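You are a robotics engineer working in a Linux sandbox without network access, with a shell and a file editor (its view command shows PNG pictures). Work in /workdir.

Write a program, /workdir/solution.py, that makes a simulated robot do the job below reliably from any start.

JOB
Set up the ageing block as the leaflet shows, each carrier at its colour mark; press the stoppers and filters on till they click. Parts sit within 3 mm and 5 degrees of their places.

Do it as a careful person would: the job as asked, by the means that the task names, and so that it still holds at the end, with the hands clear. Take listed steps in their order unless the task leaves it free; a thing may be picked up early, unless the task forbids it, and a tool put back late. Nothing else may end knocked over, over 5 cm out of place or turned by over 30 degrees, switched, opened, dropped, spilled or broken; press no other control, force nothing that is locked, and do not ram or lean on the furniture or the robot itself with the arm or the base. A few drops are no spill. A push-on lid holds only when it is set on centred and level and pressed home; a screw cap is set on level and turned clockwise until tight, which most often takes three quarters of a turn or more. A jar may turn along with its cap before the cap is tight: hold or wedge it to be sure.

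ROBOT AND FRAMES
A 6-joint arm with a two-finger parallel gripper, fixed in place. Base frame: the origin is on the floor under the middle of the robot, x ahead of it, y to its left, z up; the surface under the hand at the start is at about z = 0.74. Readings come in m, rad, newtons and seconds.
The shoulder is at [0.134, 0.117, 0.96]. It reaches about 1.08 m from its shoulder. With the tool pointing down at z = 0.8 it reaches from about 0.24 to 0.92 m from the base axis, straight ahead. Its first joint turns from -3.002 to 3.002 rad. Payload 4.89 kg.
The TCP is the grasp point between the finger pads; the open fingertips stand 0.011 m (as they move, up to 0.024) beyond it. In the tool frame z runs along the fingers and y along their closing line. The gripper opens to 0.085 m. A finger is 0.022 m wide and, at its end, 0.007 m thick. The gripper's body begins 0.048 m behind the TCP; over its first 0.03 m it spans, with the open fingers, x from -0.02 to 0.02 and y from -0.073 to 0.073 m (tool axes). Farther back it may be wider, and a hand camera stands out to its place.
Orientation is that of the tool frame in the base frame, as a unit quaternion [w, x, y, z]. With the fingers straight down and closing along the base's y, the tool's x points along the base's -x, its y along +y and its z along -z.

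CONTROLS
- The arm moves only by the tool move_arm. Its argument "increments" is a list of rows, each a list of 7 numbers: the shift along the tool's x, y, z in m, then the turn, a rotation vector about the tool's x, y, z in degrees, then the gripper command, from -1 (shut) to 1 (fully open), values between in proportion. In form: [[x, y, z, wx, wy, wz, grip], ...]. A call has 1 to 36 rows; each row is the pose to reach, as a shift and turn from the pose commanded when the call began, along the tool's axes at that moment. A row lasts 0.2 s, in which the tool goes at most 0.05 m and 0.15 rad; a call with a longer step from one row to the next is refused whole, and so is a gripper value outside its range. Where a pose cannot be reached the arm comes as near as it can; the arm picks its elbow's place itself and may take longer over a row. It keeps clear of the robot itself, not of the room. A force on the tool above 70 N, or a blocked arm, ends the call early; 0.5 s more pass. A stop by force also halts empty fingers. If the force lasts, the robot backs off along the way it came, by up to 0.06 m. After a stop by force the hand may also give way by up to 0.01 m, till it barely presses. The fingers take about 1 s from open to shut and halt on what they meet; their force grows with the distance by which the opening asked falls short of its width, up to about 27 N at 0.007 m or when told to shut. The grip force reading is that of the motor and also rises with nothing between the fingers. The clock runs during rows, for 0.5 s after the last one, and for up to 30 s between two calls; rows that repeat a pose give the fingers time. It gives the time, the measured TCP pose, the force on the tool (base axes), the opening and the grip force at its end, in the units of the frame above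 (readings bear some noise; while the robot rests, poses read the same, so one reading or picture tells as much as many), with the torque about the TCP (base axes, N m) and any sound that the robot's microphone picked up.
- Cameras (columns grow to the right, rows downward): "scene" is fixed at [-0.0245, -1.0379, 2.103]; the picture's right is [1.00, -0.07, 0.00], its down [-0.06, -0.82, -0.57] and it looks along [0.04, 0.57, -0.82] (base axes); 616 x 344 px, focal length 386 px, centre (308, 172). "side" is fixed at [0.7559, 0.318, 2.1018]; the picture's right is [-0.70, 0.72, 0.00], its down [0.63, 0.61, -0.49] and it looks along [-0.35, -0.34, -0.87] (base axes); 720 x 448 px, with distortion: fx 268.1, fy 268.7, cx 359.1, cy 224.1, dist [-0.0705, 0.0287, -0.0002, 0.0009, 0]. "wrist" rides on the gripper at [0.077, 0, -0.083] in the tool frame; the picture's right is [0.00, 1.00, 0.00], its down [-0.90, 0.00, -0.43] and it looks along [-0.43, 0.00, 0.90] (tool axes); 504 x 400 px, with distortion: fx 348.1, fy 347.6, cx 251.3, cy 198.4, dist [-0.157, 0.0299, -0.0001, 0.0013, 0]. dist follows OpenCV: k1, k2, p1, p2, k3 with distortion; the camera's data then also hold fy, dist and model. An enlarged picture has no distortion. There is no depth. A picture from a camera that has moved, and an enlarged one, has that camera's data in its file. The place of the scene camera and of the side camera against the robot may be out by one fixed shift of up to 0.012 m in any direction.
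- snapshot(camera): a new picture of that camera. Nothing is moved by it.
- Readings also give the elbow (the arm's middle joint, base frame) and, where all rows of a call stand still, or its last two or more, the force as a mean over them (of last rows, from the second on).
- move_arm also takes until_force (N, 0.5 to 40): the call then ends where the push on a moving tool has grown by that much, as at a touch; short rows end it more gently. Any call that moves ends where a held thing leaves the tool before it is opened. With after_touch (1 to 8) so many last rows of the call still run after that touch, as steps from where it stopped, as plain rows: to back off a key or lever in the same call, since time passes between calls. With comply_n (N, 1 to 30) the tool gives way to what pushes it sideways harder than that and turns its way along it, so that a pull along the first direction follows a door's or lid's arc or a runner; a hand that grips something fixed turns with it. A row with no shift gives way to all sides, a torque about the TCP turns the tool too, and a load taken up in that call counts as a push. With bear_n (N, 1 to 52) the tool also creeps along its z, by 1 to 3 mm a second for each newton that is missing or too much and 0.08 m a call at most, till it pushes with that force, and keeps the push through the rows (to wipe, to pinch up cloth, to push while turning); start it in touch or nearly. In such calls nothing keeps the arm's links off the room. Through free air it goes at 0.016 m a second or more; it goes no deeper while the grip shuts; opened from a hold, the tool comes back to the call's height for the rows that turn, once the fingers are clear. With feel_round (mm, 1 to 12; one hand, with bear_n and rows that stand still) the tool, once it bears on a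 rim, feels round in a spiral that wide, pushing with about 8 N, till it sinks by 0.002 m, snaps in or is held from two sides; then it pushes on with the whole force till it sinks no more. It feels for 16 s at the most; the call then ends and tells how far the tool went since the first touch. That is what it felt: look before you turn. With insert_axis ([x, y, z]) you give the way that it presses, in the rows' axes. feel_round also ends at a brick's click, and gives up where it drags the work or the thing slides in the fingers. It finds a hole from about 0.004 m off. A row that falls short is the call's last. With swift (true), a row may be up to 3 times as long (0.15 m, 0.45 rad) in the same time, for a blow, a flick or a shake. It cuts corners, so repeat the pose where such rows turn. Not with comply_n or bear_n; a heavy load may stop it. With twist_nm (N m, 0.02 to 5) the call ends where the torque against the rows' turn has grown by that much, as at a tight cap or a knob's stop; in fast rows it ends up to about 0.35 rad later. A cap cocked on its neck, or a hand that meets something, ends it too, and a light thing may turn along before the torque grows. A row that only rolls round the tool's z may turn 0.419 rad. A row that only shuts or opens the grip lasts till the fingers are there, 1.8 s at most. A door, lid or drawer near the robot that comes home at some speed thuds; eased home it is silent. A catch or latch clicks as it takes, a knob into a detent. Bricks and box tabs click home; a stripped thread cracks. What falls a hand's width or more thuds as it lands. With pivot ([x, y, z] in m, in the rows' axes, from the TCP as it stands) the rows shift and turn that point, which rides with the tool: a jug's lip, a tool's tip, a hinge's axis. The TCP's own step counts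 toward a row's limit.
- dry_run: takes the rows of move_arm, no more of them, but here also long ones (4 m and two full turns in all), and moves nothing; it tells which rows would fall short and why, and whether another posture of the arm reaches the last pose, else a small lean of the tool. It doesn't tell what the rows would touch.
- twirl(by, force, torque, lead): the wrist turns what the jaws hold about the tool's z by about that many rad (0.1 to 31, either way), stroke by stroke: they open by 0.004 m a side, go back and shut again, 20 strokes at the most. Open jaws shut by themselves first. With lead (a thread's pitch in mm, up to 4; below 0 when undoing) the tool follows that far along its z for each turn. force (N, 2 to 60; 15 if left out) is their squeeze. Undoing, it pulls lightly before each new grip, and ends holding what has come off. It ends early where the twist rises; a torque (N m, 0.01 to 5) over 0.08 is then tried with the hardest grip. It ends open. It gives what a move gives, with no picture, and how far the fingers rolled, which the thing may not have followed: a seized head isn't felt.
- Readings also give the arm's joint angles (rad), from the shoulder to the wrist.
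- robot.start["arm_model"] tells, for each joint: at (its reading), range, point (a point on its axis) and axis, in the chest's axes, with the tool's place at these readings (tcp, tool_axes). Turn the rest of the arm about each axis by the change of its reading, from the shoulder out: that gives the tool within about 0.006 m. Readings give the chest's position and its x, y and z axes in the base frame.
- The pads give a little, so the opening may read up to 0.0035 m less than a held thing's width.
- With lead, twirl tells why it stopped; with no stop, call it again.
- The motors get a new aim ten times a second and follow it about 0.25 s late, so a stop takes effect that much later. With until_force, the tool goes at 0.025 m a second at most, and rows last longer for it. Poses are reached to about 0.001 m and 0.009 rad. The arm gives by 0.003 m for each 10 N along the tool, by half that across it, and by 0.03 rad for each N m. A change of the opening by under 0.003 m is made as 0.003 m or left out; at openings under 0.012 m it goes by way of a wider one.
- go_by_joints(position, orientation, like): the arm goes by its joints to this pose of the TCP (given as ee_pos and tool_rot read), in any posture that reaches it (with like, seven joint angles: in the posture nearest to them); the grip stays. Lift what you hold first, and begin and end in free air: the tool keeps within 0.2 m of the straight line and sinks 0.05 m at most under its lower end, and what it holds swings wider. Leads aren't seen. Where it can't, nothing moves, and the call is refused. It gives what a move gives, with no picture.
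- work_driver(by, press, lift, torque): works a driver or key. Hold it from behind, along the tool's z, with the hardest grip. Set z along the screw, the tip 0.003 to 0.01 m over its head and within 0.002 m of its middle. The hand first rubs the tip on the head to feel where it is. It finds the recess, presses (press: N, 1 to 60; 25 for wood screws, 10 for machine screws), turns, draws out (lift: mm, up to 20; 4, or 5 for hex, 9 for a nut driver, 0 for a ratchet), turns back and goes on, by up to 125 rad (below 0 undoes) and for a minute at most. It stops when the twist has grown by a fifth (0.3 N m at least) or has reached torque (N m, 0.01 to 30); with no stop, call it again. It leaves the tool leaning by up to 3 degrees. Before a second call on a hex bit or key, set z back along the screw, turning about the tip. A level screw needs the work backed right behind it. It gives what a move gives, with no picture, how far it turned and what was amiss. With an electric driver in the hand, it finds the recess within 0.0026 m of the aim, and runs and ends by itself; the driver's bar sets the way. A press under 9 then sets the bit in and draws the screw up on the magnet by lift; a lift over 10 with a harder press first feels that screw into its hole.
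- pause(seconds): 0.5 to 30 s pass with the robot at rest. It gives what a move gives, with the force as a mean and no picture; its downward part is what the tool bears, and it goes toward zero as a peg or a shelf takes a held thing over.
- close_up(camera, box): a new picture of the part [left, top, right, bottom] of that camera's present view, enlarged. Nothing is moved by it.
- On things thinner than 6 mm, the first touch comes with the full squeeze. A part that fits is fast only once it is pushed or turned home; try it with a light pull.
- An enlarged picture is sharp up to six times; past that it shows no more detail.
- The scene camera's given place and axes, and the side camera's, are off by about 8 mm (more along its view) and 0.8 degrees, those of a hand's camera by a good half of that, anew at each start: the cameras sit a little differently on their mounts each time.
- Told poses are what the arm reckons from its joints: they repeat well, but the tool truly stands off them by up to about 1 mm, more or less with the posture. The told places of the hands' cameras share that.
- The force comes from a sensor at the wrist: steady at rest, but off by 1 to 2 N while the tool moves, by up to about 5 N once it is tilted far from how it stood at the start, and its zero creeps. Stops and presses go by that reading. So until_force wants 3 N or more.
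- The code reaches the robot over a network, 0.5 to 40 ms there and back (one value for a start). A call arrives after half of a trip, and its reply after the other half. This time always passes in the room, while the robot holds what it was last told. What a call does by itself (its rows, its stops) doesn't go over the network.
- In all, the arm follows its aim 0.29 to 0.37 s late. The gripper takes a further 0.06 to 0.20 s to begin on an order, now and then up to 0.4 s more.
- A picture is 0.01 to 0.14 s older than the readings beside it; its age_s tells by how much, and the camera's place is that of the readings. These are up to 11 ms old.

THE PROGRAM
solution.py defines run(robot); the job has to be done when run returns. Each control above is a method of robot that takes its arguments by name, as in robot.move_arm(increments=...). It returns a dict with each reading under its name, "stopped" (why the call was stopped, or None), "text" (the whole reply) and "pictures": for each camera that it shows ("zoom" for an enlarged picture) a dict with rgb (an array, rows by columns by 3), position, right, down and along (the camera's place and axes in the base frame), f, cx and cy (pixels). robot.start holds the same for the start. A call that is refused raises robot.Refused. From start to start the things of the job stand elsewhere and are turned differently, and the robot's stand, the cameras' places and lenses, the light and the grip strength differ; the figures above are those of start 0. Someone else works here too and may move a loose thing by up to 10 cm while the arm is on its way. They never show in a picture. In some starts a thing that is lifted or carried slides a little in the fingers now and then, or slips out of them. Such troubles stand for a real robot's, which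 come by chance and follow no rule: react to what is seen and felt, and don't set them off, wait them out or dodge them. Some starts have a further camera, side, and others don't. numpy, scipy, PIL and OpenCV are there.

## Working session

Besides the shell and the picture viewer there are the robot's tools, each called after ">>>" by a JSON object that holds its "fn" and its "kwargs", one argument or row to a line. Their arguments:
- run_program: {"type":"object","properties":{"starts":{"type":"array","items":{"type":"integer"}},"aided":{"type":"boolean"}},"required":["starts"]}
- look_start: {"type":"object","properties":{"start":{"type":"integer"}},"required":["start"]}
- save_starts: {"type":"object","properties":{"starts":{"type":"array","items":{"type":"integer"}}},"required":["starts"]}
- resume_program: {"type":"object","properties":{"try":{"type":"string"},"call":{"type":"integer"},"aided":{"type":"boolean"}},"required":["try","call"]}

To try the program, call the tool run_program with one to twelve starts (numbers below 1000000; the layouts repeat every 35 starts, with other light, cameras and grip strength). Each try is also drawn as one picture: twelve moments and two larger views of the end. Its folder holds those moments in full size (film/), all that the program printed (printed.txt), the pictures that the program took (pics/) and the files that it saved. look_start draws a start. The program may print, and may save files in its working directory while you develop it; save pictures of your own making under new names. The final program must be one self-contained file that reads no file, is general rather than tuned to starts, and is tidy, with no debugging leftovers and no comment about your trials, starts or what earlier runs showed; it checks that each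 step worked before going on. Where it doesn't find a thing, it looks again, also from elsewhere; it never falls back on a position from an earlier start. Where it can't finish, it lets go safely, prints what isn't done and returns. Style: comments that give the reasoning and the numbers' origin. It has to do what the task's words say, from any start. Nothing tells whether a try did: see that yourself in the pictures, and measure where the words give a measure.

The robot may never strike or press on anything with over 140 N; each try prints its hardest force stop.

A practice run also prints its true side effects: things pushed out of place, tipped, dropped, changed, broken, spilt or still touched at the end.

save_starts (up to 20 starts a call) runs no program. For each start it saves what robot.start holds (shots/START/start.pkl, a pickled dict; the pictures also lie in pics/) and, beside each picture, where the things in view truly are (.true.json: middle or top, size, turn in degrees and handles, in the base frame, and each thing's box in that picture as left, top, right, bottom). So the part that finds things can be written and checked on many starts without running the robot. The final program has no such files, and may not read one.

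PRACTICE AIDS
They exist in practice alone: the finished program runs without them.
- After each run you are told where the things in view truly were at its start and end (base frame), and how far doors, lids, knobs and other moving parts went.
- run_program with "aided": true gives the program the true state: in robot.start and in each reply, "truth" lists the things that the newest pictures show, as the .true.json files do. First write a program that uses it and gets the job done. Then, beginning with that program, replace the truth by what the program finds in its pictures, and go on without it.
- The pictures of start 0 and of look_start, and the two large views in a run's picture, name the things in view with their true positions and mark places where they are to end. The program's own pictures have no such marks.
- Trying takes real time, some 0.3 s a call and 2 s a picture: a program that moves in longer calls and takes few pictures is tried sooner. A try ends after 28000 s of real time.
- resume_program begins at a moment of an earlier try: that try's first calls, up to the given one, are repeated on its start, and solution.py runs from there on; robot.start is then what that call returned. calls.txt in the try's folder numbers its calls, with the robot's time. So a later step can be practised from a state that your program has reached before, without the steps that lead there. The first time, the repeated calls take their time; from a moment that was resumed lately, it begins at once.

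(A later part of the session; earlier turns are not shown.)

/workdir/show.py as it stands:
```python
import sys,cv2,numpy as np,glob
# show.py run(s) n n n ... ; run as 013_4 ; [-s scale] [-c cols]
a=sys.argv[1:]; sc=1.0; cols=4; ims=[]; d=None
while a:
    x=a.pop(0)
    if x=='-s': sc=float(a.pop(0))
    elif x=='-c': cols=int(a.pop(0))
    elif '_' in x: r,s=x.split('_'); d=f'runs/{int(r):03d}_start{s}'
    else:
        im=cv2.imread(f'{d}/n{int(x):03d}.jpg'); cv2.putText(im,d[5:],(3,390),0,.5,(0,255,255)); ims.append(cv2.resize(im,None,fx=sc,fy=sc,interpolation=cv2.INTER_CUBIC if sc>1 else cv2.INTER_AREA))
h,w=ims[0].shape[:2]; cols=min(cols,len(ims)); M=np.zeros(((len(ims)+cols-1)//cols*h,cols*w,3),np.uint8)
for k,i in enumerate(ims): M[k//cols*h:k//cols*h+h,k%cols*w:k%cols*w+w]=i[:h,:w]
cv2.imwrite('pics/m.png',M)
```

View /workdir/pics/m.png

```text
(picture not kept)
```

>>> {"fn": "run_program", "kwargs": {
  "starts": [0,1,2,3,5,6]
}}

```text
start 0: the program ran to its end; ended at 1012 s after 517 calls; force stops 0; side effects: none; picture: runs/014_start0/film.png
truly, at the start (base frame, m): ageing block middle [0.823, -0.208, 0.768], turned -93.0 degrees; ageing tube middle [0.871, 0.21, 0.756], turned 137.0 degrees; specimen carrier middle [0.8, -0.475, 0.823], turned -88.0 degrees; ageing tube middle [0.716, -0.216, 0.795], turned -30.0 degrees; specimen carrier middle [0.803, -0.545, 0.823], turned -88.0 degrees; ageing tube middle [0.654, -0.312, 0.795], turned -180.0 degrees; specimen carrier middle [0.798, -0.405, 0.823], turned -88.0 degrees; dial thermometer middle [0.798, -0.638, 0.753], turned -104.0 degrees; bored stopper middle [0.705, 0.049, 0.762], turned 76.0 degrees; air filter middle [0.745, -0.423, 0.76], turned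 -110.0 degrees; bored stopper middle [0.644, -0.153, 0.754], turned 85.0 degrees; air filter middle [0.597, -0.547, 0.752], turned 179.0 degrees; bored stopper middle [0.604, 0.107, 0.754], turned 146.0 degrees; air filter middle [0.682, -0.452, 0.76], turned -110.0 degrees; tube board middle [0.746, 0.067, 0.759], turned -87.0 degrees
truly, at the end (base frame, m): ageing block middle [0.823, -0.208, 0.768], turned -93.0 degrees; ageing tube middle [0.822, -0.247, 0.807], turned 104.0 degrees; specimen carrier middle [0.828, -0.127, 0.831], turned -91.0 degrees; ageing tube middle [0.828, -0.126, 0.807], turned -17.0 degrees; specimen carrier middle [0.825, -0.186, 0.831], turned -92.0 degrees; ageing tube middle [0.825, -0.187, 0.807], turned -166.0 degrees; specimen carrier middle [0.822, -0.247, 0.831], turned -89.0 degrees; dial thermometer middle [0.82, -0.299, 0.795], turned 69.0 degrees; bored stopper middle [0.828, -0.126, 0.862], turned 64.0 degrees; air filter middle [0.822, -0.247, 0.906], turned -97.0 degrees; bored stopper middle [0.825, -0.187, 0.862], turned 88.0 degrees; air filter middle [0.825, -0.186, 0.906], turned -153.0 degrees; bored stopper middle [0.822, -0.247, 0.862], turned 126.0 degrees; air filter middle [0.828, -0.127, 0.906], turned -83.0 degrees; ageing leaflet middle [0.997, -0.235, 0.873], turned -90.0 degrees; carrier board middle [0.757, -0.507, 0.759], turned -88.0 degrees
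truly, parts that move: brown kit box lid turns from 90 (shut) to 0 (open) degrees: -0 at the start, -0 to -0 on the way, -0 at the end; brown kit box right lid wing turns from 90 (shut) to 0 (open) degrees: 0 at the start, 0 to 0 on the way, 0 at the end; brown kit box lid flap turns from 90 (shut) to 0 (open) degrees: -0 at the start, -0 to -0 on the way, -0 at the end; brown kit box left lid wing turns from 90 (shut) to 0 (open) degrees: 0 at the start, 0 to 0 on the way, 0 at the end
All is set up.

start 1: the program ran to its end; ended at 1077 s after 544 calls; force stops 0; side effects: none; picture: runs/014_start1/film.png
truly, at the start (base frame, m): ageing block middle [0.816, -0.118, 0.768], turned -90.0 degrees; ageing tube middle [0.912, 0.044, 0.795], turned 18.0 degrees; specimen carrier middle [0.815, -0.367, 0.823], turned -90.0 degrees; ageing tube middle [0.699, 0.013, 0.795], turned -156.0 degrees; specimen carrier middle [0.815, -0.437, 0.823], turned -90.0 degrees; ageing tube middle [0.684, -0.178, 0.795], turned 92.0 degrees; specimen carrier middle [0.815, -0.297, 0.823], turned -90.0 degrees; dial thermometer middle [0.639, -0.301, 0.749], turned 171.0 degrees; bored stopper middle [0.654, 0.078, 0.754], turned -165.0 degrees; air filter middle [0.725, -0.513, 0.76], turned -137.0 degrees; bored stopper middle [0.642, 0.244, 0.754], turned 118.0 degrees; air filter middle [0.641, -0.447, 0.752], turned -65.0 degrees; bored stopper middle [0.69, -0.08, 0.754], turned 20.0 degrees; air filter middle [0.779, -0.523, 0.76], turned 68.0 degrees; tube board middle [0.77, 0.162, 0.759], turned -90.0 degrees
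truly, at the end (base frame, m): ageing block middle [0.816, -0.118, 0.768], turned -90.0 degrees; ageing tube middle [0.816, -0.036, 0.807], turned 18.0 degrees; specimen carrier middle [0.817, -0.036, 0.831], turned -88.0 degrees; ageing tube middle [0.817, -0.156, 0.807], turned -148.0 degrees; specimen carrier middle [0.816, -0.097, 0.831], turned 82.0 degrees; ageing tube middle [0.816, -0.097, 0.807], turned 40.0 degrees; specimen carrier middle [0.817, -0.156, 0.831], turned -89.0 degrees; dial thermometer middle [0.815, -0.207, 0.796], turned 69.0 degrees; bored stopper middle [0.816, -0.036, 0.862], turned -165.0 degrees; air filter middle [0.817, -0.036, 0.906], turned -107.0 degrees; bored stopper middle [0.816, -0.097, 0.862], turned 135.0 degrees; air filter middle [0.816, -0.097, 0.906], turned -6.0 degrees; bored stopper middle [0.817, -0.156, 0.862], turned -29.0 degrees; air filter middle [0.817, -0.156, 0.906], turned 91.0 degrees; ageing leaflet middle [1.007, -0.254, 0.873], turned -94.0 degrees; carrier board middle [0.77, -0.397, 0.759], turned -90.0 degrees
truly, parts that move: brown kit box right lid wing turns from 90 (shut) to 0 (open) degrees: 0 at the start, 0 to 0 on the way, 0 at the end; brown kit box lid turns from 90 (shut) to 0 (open) degrees: 0 at the start, 0 to 0 on the way, 0 at the end; brown kit box lid flap turns from 90 (shut) to 0 (open) degrees: 0 at the start, 0 to 0 on the way, 0 at the end
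All is set up.

start 2: the program ran to its end; ended at 1277 s after 684 calls; force stops 0; side effects: none; picture: runs/014_start2/film.png
truly, at the start (base frame, m): ageing block middle [0.854, -0.159, 0.768], turned 86.0 degrees; ageing tube middle [0.7, -0.067, 0.795], turned -99.0 degrees; specimen carrier middle [0.803, -0.41, 0.823], turned -90.0 degrees; ageing tube middle [0.7, -0.14, 0.795], turned -88.0 degrees; specimen carrier middle [0.803, -0.48, 0.823], turned -90.0 degrees; ageing tube middle [0.749, -0.228, 0.795], turned -24.0 degrees; specimen carrier middle [0.803, -0.34, 0.823], turned -90.0 degrees; dial thermometer middle [0.995, -0.453, 0.749], turned -86.0 degrees; bored stopper middle [0.632, 0.173, 0.754], turned 123.0 degrees; air filter middle [0.759, -0.477, 0.76], turned -57.0 degrees; bored stopper middle [0.64, 0.056, 0.754], turned -94.0 degrees; air filter middle [0.882, -0.338, 0.752], turned 54.0 degrees; bored stopper middle [0.684, -0.227, 0.754], turned -177.0 degrees; air filter middle [0.737, -0.335, 0.76], turned -146.0 degrees
truly, at the end (base frame, m): ageing block middle [0.854, -0.159, 0.768], turned 86.0 degrees; ageing tube middle [0.857, -0.121, 0.807], turned -103.0 degrees; specimen carrier middle [0.849, -0.242, 0.831], turned -92.0 degrees; ageing tube middle [0.853, -0.181, 0.807], turned -84.0 degrees; specimen carrier middle [0.853, -0.182, 0.831], turned -92.0 degrees; ageing tube middle [0.849, -0.241, 0.807], turned -21.0 degrees; specimen carrier middle [0.858, -0.121, 0.831], turned -93.0 degrees; dial thermometer middle [0.735, -0.112, 0.749], turned -8.0 degrees; bored stopper middle [0.857, -0.121, 0.862], turned 103.0 degrees; air filter middle [0.857, -0.121, 0.906], turned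 -31.0 degrees; bored stopper middle [0.849, -0.241, 0.862], turned -112.0 degrees; air filter middle [0.849, -0.242, 0.906], turned 57.0 degrees; bored stopper middle [0.853, -0.181, 0.862], turned -166.0 degrees; air filter middle [0.853, -0.182, 0.906], turned -135.0 degrees; ageing leaflet middle [1.047, -0.185, 0.873], turned -90.0 degrees; tube board middle [0.77, 0.112, 0.759], turned -90.0 degrees
truly, parts that move: brown kit box right lid wing turns from 90 (shut) to 0 (open) degrees: 0 at the start, 0 to 0 on the way, 0 at the end; brown kit box lid turns from 90 (shut) to 0 (open) degrees: 0 at the start, 0 to 0 on the way, 0 at the end; brown kit box lid flap turns from 90 (shut) to 0 (open) degrees: 0 at the start, 0 to 0 on the way, 0 at the end; brown kit box left back ear turns from 90 (shut) to 0 (open) degrees: 0 at the start, 0 to 0 on the way, 0 at the end; brown kit box left lid wing turns from 90 (shut) to 0 (open) degrees: 0 at the start, 0 to 0 on the way, 0 at the end; brown kit box back wall turns from 90 (shut) to 0 (open) degrees: -0 at the start, -0 to -0 on the way, -0 at the end
thermometer for the small hole: the thermometer doesn't go home
thermometer for the small hole: the fingers didn't get hold of the thermometer
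thermometer for the small hole: the thermometer is no longer where it was
thermometer for the small hole: there is no way to get hold of the thermometer
thermometer for the small hole: there is no way to get hold of the thermometer
Not done: thermometer in the small hole

start 3: the program ran to its end; ended at 1070 s after 572 calls; force stops 0; side effects: none; picture: runs/014_start3/film.png
truly, at the start (base frame, m): ageing block middle [0.738, -0.254, 0.768], turned -81.0 degrees; ageing tube middle [0.8, 0.043, 0.782], turned -94.0 degrees; specimen carrier middle [0.7, -0.533, 0.823], turned -87.0 degrees; ageing tube middle [0.548, 0.041, 0.795], turned -175.0 degrees; specimen carrier middle [0.704, -0.603, 0.823], turned -87.0 degrees; ageing tube middle [0.518, -0.062, 0.756], turned 90.0 degrees; specimen carrier middle [0.696, -0.464, 0.823], turned -87.0 degrees; dial thermometer middle [0.619, -0.521, 0.757], turned -77.0 degrees; bored stopper middle [0.643, 0.069, 0.762], turned 48.0 degrees; air filter middle [0.593, -0.692, 0.76], turned 174.0 degrees; bored stopper middle [0.602, -0.218, 0.754], turned 26.0 degrees; air filter middle [0.783, -0.693, 0.752], turned 169.0 degrees; bored stopper middle [0.627, -0.002, 0.762], turned 105.0 degrees; air filter middle [0.791, -0.488, 0.752], turned -59.0 degrees; brown kit box right lid wing middle [0.582, 0.277, 0.741], turned to 0.0 degrees (shut 90.0, open 0.0); brown kit box lid flap middle [0.69, 0.177, 0.741], turned to 0.0 degrees (shut 90.0, open 0.0)
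truly, at the end (base frame, m): ageing block middle [0.738, -0.254, 0.768], turned -81.0 degrees; ageing tube middle [0.736, -0.232, 0.807], turned -85.0 degrees; specimen carrier middle [0.728, -0.173, 0.831], turned -78.0 degrees; ageing tube middle [0.727, -0.174, 0.807], turned 172.0 degrees; specimen carrier middle [0.737, -0.232, 0.831], turned -67.0 degrees; ageing tube middle [0.743, -0.292, 0.807], turned 27.0 degrees; specimen carrier middle [0.743, -0.292, 0.831], turned -80.0 degrees; dial thermometer middle [0.752, -0.344, 0.795], turned 53.0 degrees; bored stopper middle [0.736, -0.232, 0.862], turned 39.0 degrees; air filter middle [0.728, -0.173, 0.906], turned -154.0 degrees; bored stopper middle [0.743, -0.292, 0.862], turned -119.0 degrees; air filter middle [0.743, -0.292, 0.906], turned -175.0 degrees; bored stopper middle [0.727, -0.174, 0.862], turned 121.0 degrees; air filter middle [0.736, -0.232, 0.906], turned -42.0 degrees; ageing leaflet middle [0.939, -0.282, 0.873], turned -88.0 degrees; tube board middle [0.67, 0.012, 0.759], turned -90.0 degrees
truly, parts that move: brown kit box right lid wing turns from 90 (shut) to 0 (open) degrees: 0 at the start, 0 to 0 on the way, 0 at the end; brown kit box lid flap turns from 90 (shut) to 0 (open) degrees: 0 at the start, 0 to 0 on the way, 0 at the end; brown kit box left lid wing turns from 90 (shut) to 0 (open) degrees: 0 at the start, 0 to 0 on the way, 0 at the end; brown kit box lid turns from 90 (shut) to 0 (open) degrees: 0 at the start, 0 to 0 on the way, 0 at the end
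All is set up.

start 5: the program ran to its end; ended at 1335 s after 713 calls; force stops 0; side effects: none; picture: runs/014_start5/film.png
truly, at the start (base frame, m): ageing block middle [0.669, -0.058, 0.768], turned -91.0 degrees; ageing tube middle [0.715, 0.281, 0.803], turned 124.0 degrees; specimen carrier middle [0.739, -0.312, 0.823], turned -82.0 degrees; ageing tube middle [0.843, 0.155, 0.795], turned 80.0 degrees; specimen carrier middle [0.749, -0.382, 0.823], turned -82.0 degrees; ageing tube middle [0.806, 0.025, 0.795], turned 2.0 degrees; specimen carrier middle [0.729, -0.243, 0.823], turned -82.0 degrees; dial thermometer middle [0.902, -0.384, 0.749], turned 2.0 degrees; bored stopper middle [0.593, 0.14, 0.754], turned 151.0 degrees; air filter middle [0.833, -0.359, 0.752], turned -18.0 degrees; bored stopper middle [0.714, 0.207, 0.762], turned -172.0 degrees; air filter middle [0.577, -0.473, 0.752], turned -147.0 degrees; bored stopper middle [0.609, 0.251, 0.754], turned -163.0 degrees; air filter middle [0.85, -0.306, 0.752], turned -153.0 degrees; carrier board middle [0.698, -0.348, 0.759], turned -82.0 degrees
truly, at the end (base frame, m): ageing block middle [0.669, -0.058, 0.768], turned -91.0 degrees; ageing tube middle [0.668, -0.096, 0.807], turned 95.0 degrees; specimen carrier middle [0.672, 0.024, 0.831], turned -90.0 degrees; ageing tube middle [0.67, -0.036, 0.807], turned 60.0 degrees; specimen carrier middle [0.669, -0.036, 0.831], turned -86.0 degrees; ageing tube middle [0.672, 0.024, 0.807], turned -3.0 degrees; specimen carrier middle [0.668, -0.097, 0.831], turned -90.0 degrees; dial thermometer middle [0.666, -0.148, 0.795], turned -76.0 degrees; bored stopper middle [0.672, 0.024, 0.862], turned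 148.0 degrees; air filter middle [0.669, -0.036, 0.906], turned 3.0 degrees; bored stopper middle [0.67, -0.036, 0.862], turned 164.0 degrees; air filter middle [0.668, -0.097, 0.906], turned -51.0 degrees; bored stopper middle [0.668, -0.096, 0.862], turned 149.0 degrees; air filter middle [0.672, 0.024, 0.906], turned -132.0 degrees; carrier board middle [0.698, -0.348, 0.759], turned -82.0 degrees; ageing leaflet middle [0.997, -0.085, 0.873], turned -90.0 degrees
truly, parts that move: brown kit box right lid wing turns from 90 (shut) to 0 (open) degrees: 0 at the start, 0 to 0 on the way, 0 at the end; brown kit box lid turns from 90 (shut) to 0 (open) degrees: 0 at the start, 0 to 0 on the way, 0 at the end; brown kit box lid flap turns from 90 (shut) to 0 (open) degrees: 0 at the start, 0 to 0 on the way, 0 at the end; label printer lid turns from 0 (shut) to 100 (open) degrees: -0 at the start, -0 to -0 on the way, -0 at the end; brown kit box right back ear turns from 90 (shut) to 0 (open) degrees: 0 at the start, 0 to 0 on the way, 0 at the end; brown kit box right side turns from 90 (shut) to 0 (open) degrees: 0 at the start, 0 to 0 on the way, 0 at the end
thermometer for the small hole: the thermometer didn't come up (stopped in row 2: the held thing left the tool; the commanded pose is now the measured one)
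tube for bore 3: the tube doesn't go home
tube for bore 3: the tube doesn't go home
stopper for bore 2: the stopper is no longer where it was
All is set up.

start 6: the program ran to its end; ended at 3698 s after 1620 calls; force stops 0; side effects: at filter on the floor; picture: runs/014_start6/film.png
truly, at the start (base frame, m): ageing block middle [0.791, 0.152, 0.768], turned -177.0 degrees; ageing tube middle [0.887, 0.418, 0.795], turned -33.0 degrees; specimen carrier middle [0.797, -0.057, 0.823], turned -99.0 degrees; ageing tube middle [0.774, 0.458, 0.803], turned -113.0 degrees; specimen carrier middle [0.786, -0.126, 0.823], turned -99.0 degrees; ageing tube middle [0.846, 0.303, 0.795], turned -126.0 degrees; specimen carrier middle [0.807, 0.012, 0.823], turned -99.0 degrees; dial thermometer middle [0.649, -0.211, 0.749], turned 34.0 degrees; bored stopper middle [0.665, 0.256, 0.754], turned 8.0 degrees; air filter middle [0.904, -0.062, 0.752], turned -72.0 degrees; bored stopper middle [0.658, 0.402, 0.754], turned 16.0 degrees; air filter middle [0.757, -0.016, 0.76], turned 167.0 degrees; bored stopper middle [0.701, 0.471, 0.762], turned 107.0 degrees; air filter middle [0.666, -0.059, 0.76], turned -9.0 degrees; carrier board middle [0.748, -0.08, 0.759], turned -99.0 degrees
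truly, at the end (base frame, m): ageing block middle [0.791, 0.152, 0.768], turned -177.0 degrees; ageing tube middle [0.753, 0.149, 0.807], turned -52.0 degrees; specimen carrier middle [0.873, 0.158, 0.831], turned -5.0 degrees; ageing tube middle [0.873, 0.157, 0.807], turned -133.0 degrees; specimen carrier middle [0.813, 0.153, 0.831], turned 4.0 degrees; ageing tube middle [0.812, 0.152, 0.807], turned -138.0 degrees; specimen carrier middle [0.753, 0.149, 0.831], turned -178.0 degrees; dial thermometer middle [0.7, 0.146, 0.795], turned -36.0 degrees; bored stopper middle [0.753, 0.149, 0.862], turned 4.0 degrees; air filter middle [0.753, 0.149, 0.906], turned -45.0 degrees; bored stopper middle [0.873, 0.157, 0.862], turned -4.0 degrees; air filter middle [-0.166, -0.709, 0.011], turned -12.0 degrees; bored stopper middle [0.812, 0.152, 0.862], turned 74.0 degrees; air filter middle [0.813, 0.153, 0.906], turned 24.0 degrees; carrier board middle [0.748, -0.08, 0.759], turned -99.0 degrees; ageing leaflet middle [1.041, 0.171, 0.873], turned -89.0 degrees
truly, parts that move: brown kit box right lid wing turns from 90 (shut) to 0 (open) degrees: 0 at the start, 0 to 0 on the way, 0 at the end; brown kit box lid flap turns from 90 (shut) to 0 (open) degrees: 0 at the start, 0 to 0 on the way, 0 at the end
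filter for bore 1: the filter doesn't go home
filter for bore 1: the filter doesn't go home
filter for bore 1: the filter doesn't go home
filter for bore 1: the arm was stopped on its way (stopped in row 32: the held thing left the tool; the commanded pose is now the measured one)
filter for bore 1: the filter doesn't go home
Not done: filter in bore 1
```

```bash
cd /workdir
grep -n "thermometer\|TROUBLE\|rim\|felt\|!! [^s]" runs/014_start2/log.txt | cut -c1-200 | head -60; grep -n -A14 "plan thermometer" runs/014_start2/log.txt | grep "target\|push" | head -20
```

```text
25:238 candidate thermometer 0.4294 [ 0.995 -0.451  0.75 ] 
26:252 inspect thermometer 0.6361 [ 0.995 -0.453  0.749] 80.45 0.002384 
27:260 inspect thermometer 0.6514 [ 0.995 -0.454  0.748] 79.23 0.002358 
28:260 plan thermometer 3.959 True -52.5 26.73 52.5 
29:270 hover thermometer [0.452] 0.0003279 1 [n001]
30:274 grip thermometer 0.0285 0.029 -52.5 [-0.2  0.2  0.4] 
31:283 held thermometer 0.804 [-5.117  1.615  0.929] [-0.285  2.539  5.538] first 0.6963 [n002]
32:284 held thermometer 0.736 [0.512 0.264 0.046] [-0.354 -0.22  -0.815] first 0.736 [n003]
34:292 rim 0.04492 [-0.7 -2.3  3.4] 
35:294 held thermometer 0.7468 [-3.024 -0.229 -0.156] [-0.132 -0.133 -0.142] first 0.7151 [n005]
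37:302 rim 0.04481 [ 0.  -1.9  3.2] 
38:319 felt 0.0445 time: 318.7
50:322 held thermometer 0.8109 [-0.286 -0.104  0.416] [ 0.021 -5.089  0.901] first 0.7596 [n007]
51:323 held thermometer 0.7303 [-0.128  0.796 -0.086] [-0.148  3.813  4.122] first 0.7303 [n008]
53:330 rim 0.04486 [-0.5 -2.2  3.4] 
54:347 felt 0.04448 time: 347.2
66:349 TROUBLE the thermometer doesn't go home 
67:357 set down thermometer [-0.266 -0.131 -0.411] stopped in row 6: the force on the tool changed by as much as was asked; the commanded pose now lies on the row's line, as far along as the tool got 
68:370 inspect thermometer 0.08948 [ 0.742 -0.083  0.75 ] 87.03 0.09052 
69:398 doubtful thermometer 0.3846 [0.745 0.082 0.754] 
70:424 inspect thermometer 0.2227 [0.788 0.102 0.756] 89.86 0.1062 
71:424 doubtful thermometer 0.3409 [0.942 0.454 0.756] 
72:433 inspect thermometer 0.192 [0.973 0.511 0.763] 99.74 0.1336 
73:433 doubtful thermometer 0.2903 [0.944 0.447 0.746] 
74:440 inspect thermometer 0.15 [0.947 0.441 0.742] 69.1 0.01426 
75:440 doubtful thermometer 0.2837 [0.947 0.414 0.747] 
76:447 inspect thermometer 0.257 [0.95  0.414 0.744] 90.3 0.007766 
77:452 inspect thermometer 0.2655 [0.95  0.413 0.744] 89.23 0.001459 
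78:459 inspect thermometer 0.1978 [0.952 0.41  0.739] 97.25 0.01304 
79:459 doubtful thermometer 0.2824 [0.956 0.408 0.744] 
80:467 inspect thermometer 0.2159 [0.982 0.339 0.749] 83.12 0.1591 
81:467 doubtful thermometer 0.2644 [0.686 0.052 0.744] 
82:476 inspect thermometer 0.3783 [0.684 0.048 0.747] 84.81 0.009384 
83:483 inspect thermometer 0.4088 [0.685 0.041 0.746] 88.09 0.008674 
84:483 plan thermometer 7.712 False None 22.58 9 
85:490 hover thermometer [0.326] 0.0005835 1 [n010]
86:494 grip thermometer 0 0.012 None [0.4 0.4 0.4] 
87:497 TROUBLE the fingers didn't get hold of the thermometer 
88:508 inspect thermometer 0.3823 [0.684 0.051 0.747] 84.88 0.01053 
89:508 plan thermometer 7.016 False -82.5 15.1 1.5 
90:519 hover thermometer [0.291] 0.0005055 1 [n011]
91:519 TROUBLE the thermometer is no longer where it was 
92:534 inspect thermometer 0.3742 [0.686 0.048 0.744] 89.79 0.008135 
93:534 TROUBLE there is no way to get hold of the thermometer 
94:559 inspect thermometer 0.3398 [0.685 0.046 0.749] 104.2 0.01596 
95:566 inspect thermometer 0.2603 [0.682 0.046 0.753] 103.1 0.005498 
96:573 inspect thermometer 0.3993 [0.686 0.048 0.745] 89.88 0.01965 
97:601 candidate thermometer 0.4103 [0.745 0.073 0.753] 
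98:628 inspect thermometer 0.3601 [0.793 0.091 0.749] 89.93 0.11 
99:637 inspect thermometer 0.4109 [0.793 0.091 0.749] 89.97 0.0004757 
100:643 inspect thermometer 0.3683 [0.793 0.093 0.749] 89.92 0.001619 
101:643 TROUBLE there is no way to get hold of the thermometer 
156:986 rim 0.05296 [ 1.  -0.2  1.2] 
159:997 rim 0.0531 [0.4 0.6 1.1] 
160:1003 !! None stopped in row 4: it sank and bears again, or is held from two sides; the commanded pose is now the measured one [ 0.85  -0.243  0.889] 0.0357 
161:1003 felt 9.728e-05 time: 1002.7
185:1050 rim 0.05279 [ 0.2  0.5 -0.1] 
33-284 target [0.983] [-0.596 -0.451 -0.303] [-0.596 -0.451] [n004]
36-294 target [0.985] [-0.572 -0.574 -0.286] [-0.572 -0.574] [n006]
```

```bash
cd /workdir && for s in 1 3 5 6; do echo == $s; grep "sits carrier\|held carrier" runs/014_start$s/log.txt | cut -c1-140; done; awk '/plan filter/{f=1} f' runs/014_start6/log.txt | cut -c1-220 | head -60
```

```text
== 1
557 held carrier 0.6693 [-0.732  1.628  2.274] [-0.279 -0.41  -1.316] first 0.636 [n023]
584 sits carrier [0.516 0.538] [-0.14  -0.398  0.381] 0.05389 0.4896 [n025]
619 held carrier 0.6148 [ 3.018  0.385 -0.356] [-0.166  0.134  7.819] first 0.4788 [n027]
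651 sits carrier [0.429 0.47 ] [-0.736 -0.679  1.037] 0.5817 3.591 [n029]
665 sits carrier [0.539 0.457] [-1.237  0.337  1.176] 0.2669 0.3008 [n030]
686 held carrier 0.6596 [ 0.902  1.428 -0.306] [-0.231 -0.067 -1.554] first 0.6596 [n032]
714 sits carrier [0.528 0.477] [-0.688  0.338  0.911] 0.1249 0.9016 [n034]
== 3
557 held carrier 0.6975 [ 0.127 -0.191 -0.376] [ 0.018 -0.043 -3.594] first 0.6975 [n021]
582 sits carrier [0.65  0.619] [-0.554 -0.352  0.656] 0.1962 3.435 [n023]
604 held carrier 0.7207 [ 0.553 -0.381 -0.572] [ 0.004  0.344 -2.425] first 0.7207 [n025]
631 sits carrier [0.581 0.613] [-0.73  -0.234  0.573] 0.0421 1.065 [n027]
654 held carrier 0.7479 [ 0.786 -0.17  -0.617] [ 0.133  0.189 -2.104] first 0.7479 [n029]
680 sits carrier [0.526 0.575] [-1.445 -0.083  0.936] 0.09517 0.08098 [n031]
== 5
750 held carrier 0.6617 [ 0.018  0.286 -0.391] [ 0.049 -0.235 -0.16 ] first 0.6617 [n043]
776 sits carrier [0.636 0.562] [-0.468  0.739  0.491] 0.04334 0.8822 [n045]
798 held carrier 0.7474 [ 1.234 -0.485 -1.324] [ 0.107  0.563 -2.863] first 0.7474 [n047]
824 sits carrier [0.712 0.596] [-0.282 -0.238  0.667] 0.0209 2.873 [n049]
847 held carrier 0.738 [ 0.821 -0.099 -0.705] [ 0.036  0.672 -2.63 ] first 0.738 [n051]
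872 sits carrier [0.642 0.641] [0.674 0.971 0.907] 0.1934 2.531 [n053]
== 6
470 held carrier 0.7389 [-0.458  0.426 -1.295] [ 0.078 -0.078 -1.802] first 0.7389 [n018]
496 sits carrier [0.571 0.664] [-0.956 -0.298  0.729] 0.1853 2.979 [n020]
523 held carrier 0.7528 [-0.054  0.206 -1.328] [0.225 0.05  1.321] first 0.7528 [n022]
549 sits carrier [0.518 0.47 ] [-0.242 -0.131  0.272] 0.06211 1.64 [n024]
572 held carrier 0.6478 [ 1.033 -0.675  0.389] [ 0.031 -0.331  0.423] first 0.6478 [n026]
597 sits carrier [0.533 0.586] [0.44  1.297 0.59 ] 0.1918 0.2392 [n028]
847 plan filter 0.00547 True 0 0.2171 5.467e-06 
854 hover filter [0.927] 0.000484 1 [n049]
859 grip filter 0.0241 0.024 0 [ 0.4 -0.2  1.3] 
864 held filter 0.7786 [ 0.145 -0.276  0.318] [ 0.002  0.205 -0.005] first 0.7786 [n050]
864 target [0.288] [0.052 1.458 0.007] [-0.761  0.964] [n051]
939 block [0.79  0.151 0.798] [0.7   0.604] 
942 held filter 0.7983 [-0.562  0.334 -0.37 ] [ 0.12  -1.144  0.967] first 0.7983 [n052]
942 target [0.114] [-0.356 -0.344 -0.018] [-1.169 -0.838] [n053]
1016 block [0.791 0.151 0.798] [0.696 0.582] 
1019 held filter 0.7676 [-0.043 -0.264  0.043] [ 0.105  0.431 -0.431] first 0.7676 [n054]
1019 target [0.307] [-0.462  1.417 -0.009] [-1.276  0.923] [n055]
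1094 block [0.79  0.151 0.799] [0.698 0.543] 
1096 held filter 0.7864 [ 0.106  0.078 -0.144] [ 0.103  0.087 -0.154] first 0.7864 [n056]
1096 target [0.125] [-0.414  0.003 -0.015] [-1.227 -0.491] [n057]
1171 block [0.791 0.151 0.798] [0.706 0.553] 
1173 held filter 0.7738 [-0.049 -0.031  0.047] [ 0.089  0.239 -0.224] first 0.7738 [n058]
1173 target [0.315] [-0.702  1.63  -0.014] [-1.515  1.136] [n059]
1248 block [0.79  0.151 0.799] [0.7   0.569] 
1251 held filter 0.8018 [-0.06   0.282 -0.144] [ 0.09   0.198 -0.195] first 0.8018 [n060]
1251 target [0.095] [0.288 0.546 0.013] [-0.525  0.053] [n061]
1326 block [0.79  0.151 0.799] [0.702 0.661] 
1328 held filter 0.7793 [-0.146 -0.247  0.109] [ 0.096  0.005 -0.057] first 0.7793 [n062]
1328 target [0.106] [-0.486  0.153 -0.018] [-1.299 -0.341] [n063]
1402 block [0.79  0.151 0.798] [0.707 0.577] 
1405 held filter 0.7933 [0.12  0.093 0.107] [ 0.018 -0.061 -0.004] first 0.7933 [n064]
1405 target [0.116] [0.248 0.504 0.011] [-0.565  0.01 ] [n065]
1479 block [0.79  0.151 0.799] [0.697 0.573] 
1479 TROUBLE the filter doesn't go home 
1486 set down filter [-0.273  0.075  0.959] stopped in row 6: the force on the tool changed by as much as was asked; the commanded pose now lies on the row's line, as far along as the tool got 
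1506 inspect filter 1.241 [ 0.756 -0.016  0.76 ] 0.1025 0.0003803 
1506 plan filter 0.006966 True 0 0.1025 8.538e-07 
1510 hover filter [0.941] 0.0004207 1 [n066]
1514 grip filter 0.0241 0.024 0 [0.7 0.3 1.6] 
1520 held filter 0.793 [ 0.673 -0.06   0.71 ] [ 0.144  0.237 -0.264] first 0.793 [n067]
1520 target [0.126] [-0.502 -0.107 -0.02 ] [-1.315 -0.601] [n068]
1594 block [0.791 0.151 0.798] [0.706 0.593] 
1596 held filter 0.7733 [-0.926  0.219 -0.224] [-0.196 -0.451 -0.375] first 0.7733 [n069]
1596 target [0.124] [-0.382 -0.682 -0.021] [-1.195 -1.176] [n070]
1670 block [0.79  0.151 0.799] [0.704 0.642] 
1672 held filter 0.7839 [-0.03  -0.158  0.211] [-0.111  0.101  0.29 ] first 0.7839 [n071]
1672 target [0.271] [-0.127  1.618  0.004] [-0.94   1.124] [n072]
1746 block [0.79  0.151 0.798] [0.709 0.601] 
1749 held filter 0.7739 [ 0.008 -0.089 -0.246] [-0.155 -0.016  0.149] first 0.7739 [n073]
1749 target [0.269] [-0.417  1.413 -0.01 ] [-1.231  0.919] [n074]
1823 block [0.79  0.151 0.798] [0.695 0.592] 
1825 held filter 0.7982 [-0.194  0.207 -0.223] [-0.137 -0.223  0.022] first 0.7982 [n075]
1825 target [0.258] [-0.477  1.632 -0.01 ] [-1.291  1.137] [n076]
1899 block [0.79  0.151 0.798] [0.692 0.612] 
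1901 held filter 0.7889 [-0.077  0.17   0.204] [-0.147  0.288  0.382] first 0.7889 [n077]
1901 target [0.079] [0.252 0.794 0.015] [-0.561  0.3  ] [n078]
1976 block [0.79  0.151 0.799] [0.701 0.604] 
1978 held filter 0.7913 [ 0.331 -0.559  0.113] [-0.042  0.025  0.055] first 0.7913 [n079]
1978 target [0.274] [-0.327  1.547 -0.006] [-1.14   1.053] [n080]
2052 block [0.79  0.151 0.798] [0.707 0.591] 
2055 held filter 0.756 [0.25  0.262 0.046] [-0.062  0.026  0.066] first 0.756 [n081]
2055 target [0.219] [-0.251  1.611 -0.003] [-1.064  1.117] [n082]
2129 block [0.791 0.151 0.798] [0.694 0.515] 
2129 TROUBLE the filter doesn't go home 
2137 set down filter [0.545 0.029 0.953] stopped in row 6: the force on the tool changed by as much as was asked; the commanded pose now lies on the row's line, as far along as the tool got 
2154 inspect filter 1.258 [0.702 0.387 0.76 ] 0.1286 0.001126 
```

```bash
cd /workdir && python3 show.py -c 4 -s .9 14_2 2 3 5 4 14_6 51 53 14_1 27 30; grep -n "rim\|felt\|TROUBLE\|!! [^s]" runs/014_start[0135]/log.txt | cut -c6-150; sed -n 38,49p runs/014_start2/log.txt | cut -c1-300
```

```text
014_start0/log.txt:33:319 rim 0.04496 [ 0.2 -0.2  1.4] 
014_start0/log.txt:36:330 rim 0.0444 [0.1 0.  1.7] 
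014_start0/log.txt:37:341 !! None stopped in row 4: it sank and bears again, or is held from two sides; the commanded pose is now the measured on
014_start0/log.txt:38:341 felt -0.0003432 time: 340.6
014_start1/log.txt:40:341 rim 0.04784 [-0.4  1.1 -0.1] 
014_start1/log.txt:43:351 rim 0.04775 [-0.3  1.5  0.3] 
014_start1/log.txt:44:363 !! None stopped in row 4: it sank and bears again, or is held from two sides; the commanded pose is now the measured on
014_start1/log.txt:45:363 felt 0.002636 time: 362.7
014_start1/log.txt:115:757 rim 0.05527 [-0.2 -0.1  0.8] 
014_start1/log.txt:118:768 rim 0.05619 [-0.5 -0.1  1.2] 
014_start1/log.txt:119:774 !! None stopped in row 4: it sank and bears again, or is held from two sides; the commanded pose is now the measured o
014_start1/log.txt:120:774 felt 0.003327 time: 773.5
014_start3/log.txt:34:309 rim 0.04492 [-1.4  2.1  2.6] 
014_start3/log.txt:37:319 rim 0.04459 [-1.4  2.3  2.7] 
014_start3/log.txt:38:330 !! None stopped in row 4: it sank and bears again, or is held from two sides; the commanded pose is now the measured on
014_start3/log.txt:39:330 felt -0.0006719 time: 329.8
014_start3/log.txt:113:717 rim 0.05466 [ 0.3 -0.2  1.3] 
014_start3/log.txt:118:732 rim 0.05454 [ 0.2 -0.3  0.5] 
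014_start3/log.txt:119:737 !! None stopped in row 4: it sank and bears again, or is held from two sides; the commanded pose is now the measured o
014_start3/log.txt:120:737 felt 0.001635 time: 736.9
014_start3/log.txt:144:788 rim 0.05269 [ 0.6 -0.3 -0.3] 
014_start3/log.txt:169:874 rim 0.05598 [ 0.4 -0.4  0.7] 
014_start3/log.txt:172:885 rim 0.05602 [ 0.8 -0.1  1.2] 
014_start3/log.txt:173:891 !! None stopped in row 4: it sank and bears again, or is held from two sides; the commanded pose is now the measured o
014_start3/log.txt:174:891 felt 0.003122 time: 890.6
014_start5/log.txt:37:336 TROUBLE the thermometer didn't come up (stopped in row 2: the held thing left the tool; the commanded pose is now the m
014_start5/log.txt:55:494 rim 0.03829 [0.5 1.9 1.8] 
014_start5/log.txt:81:604 TROUBLE the tube doesn't go home 
014_start5/log.txt:96:664 TROUBLE the tube doesn't go home 
014_start5/log.txt:146:944 TROUBLE the stopper is no longer where it was 
014_start5/log.txt:156:1044 rim 0.05233 [0.6 0.9 0.2] 
014_start5/log.txt:159:1056 rim 0.05287 [0.5 1.5 0.6] 
014_start5/log.txt:160:1062 !! None stopped in row 4: it sank and bears again, or is held from two sides; the commanded pose is now the measured 
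014_start5/log.txt:161:1062 felt -3.049e-05 time: 1061.7
319 felt 0.0445 time: 318.7
ee_pos: [0.86, -0.0614, 0.8886]
tool_rot: [0.307, 0.677, 0.574, -0.343]
contact_force: [0.3, -0.4, 10.6]
mean force: [-0.65, -1.96, 10.18]
moment: [0.29, -0.09, -0.02]
opening: 0.0285
grasp_force: 38.9
joint angles: [0.0, 1.019, 0.0, 0.908, 1.731, 2.515, 1.834]
elbow: [0.422, 0.007, 1.1829]
joints allow a turn about the tool's z of: [1.222, -4.887]
the tool went since the first touch:  
```

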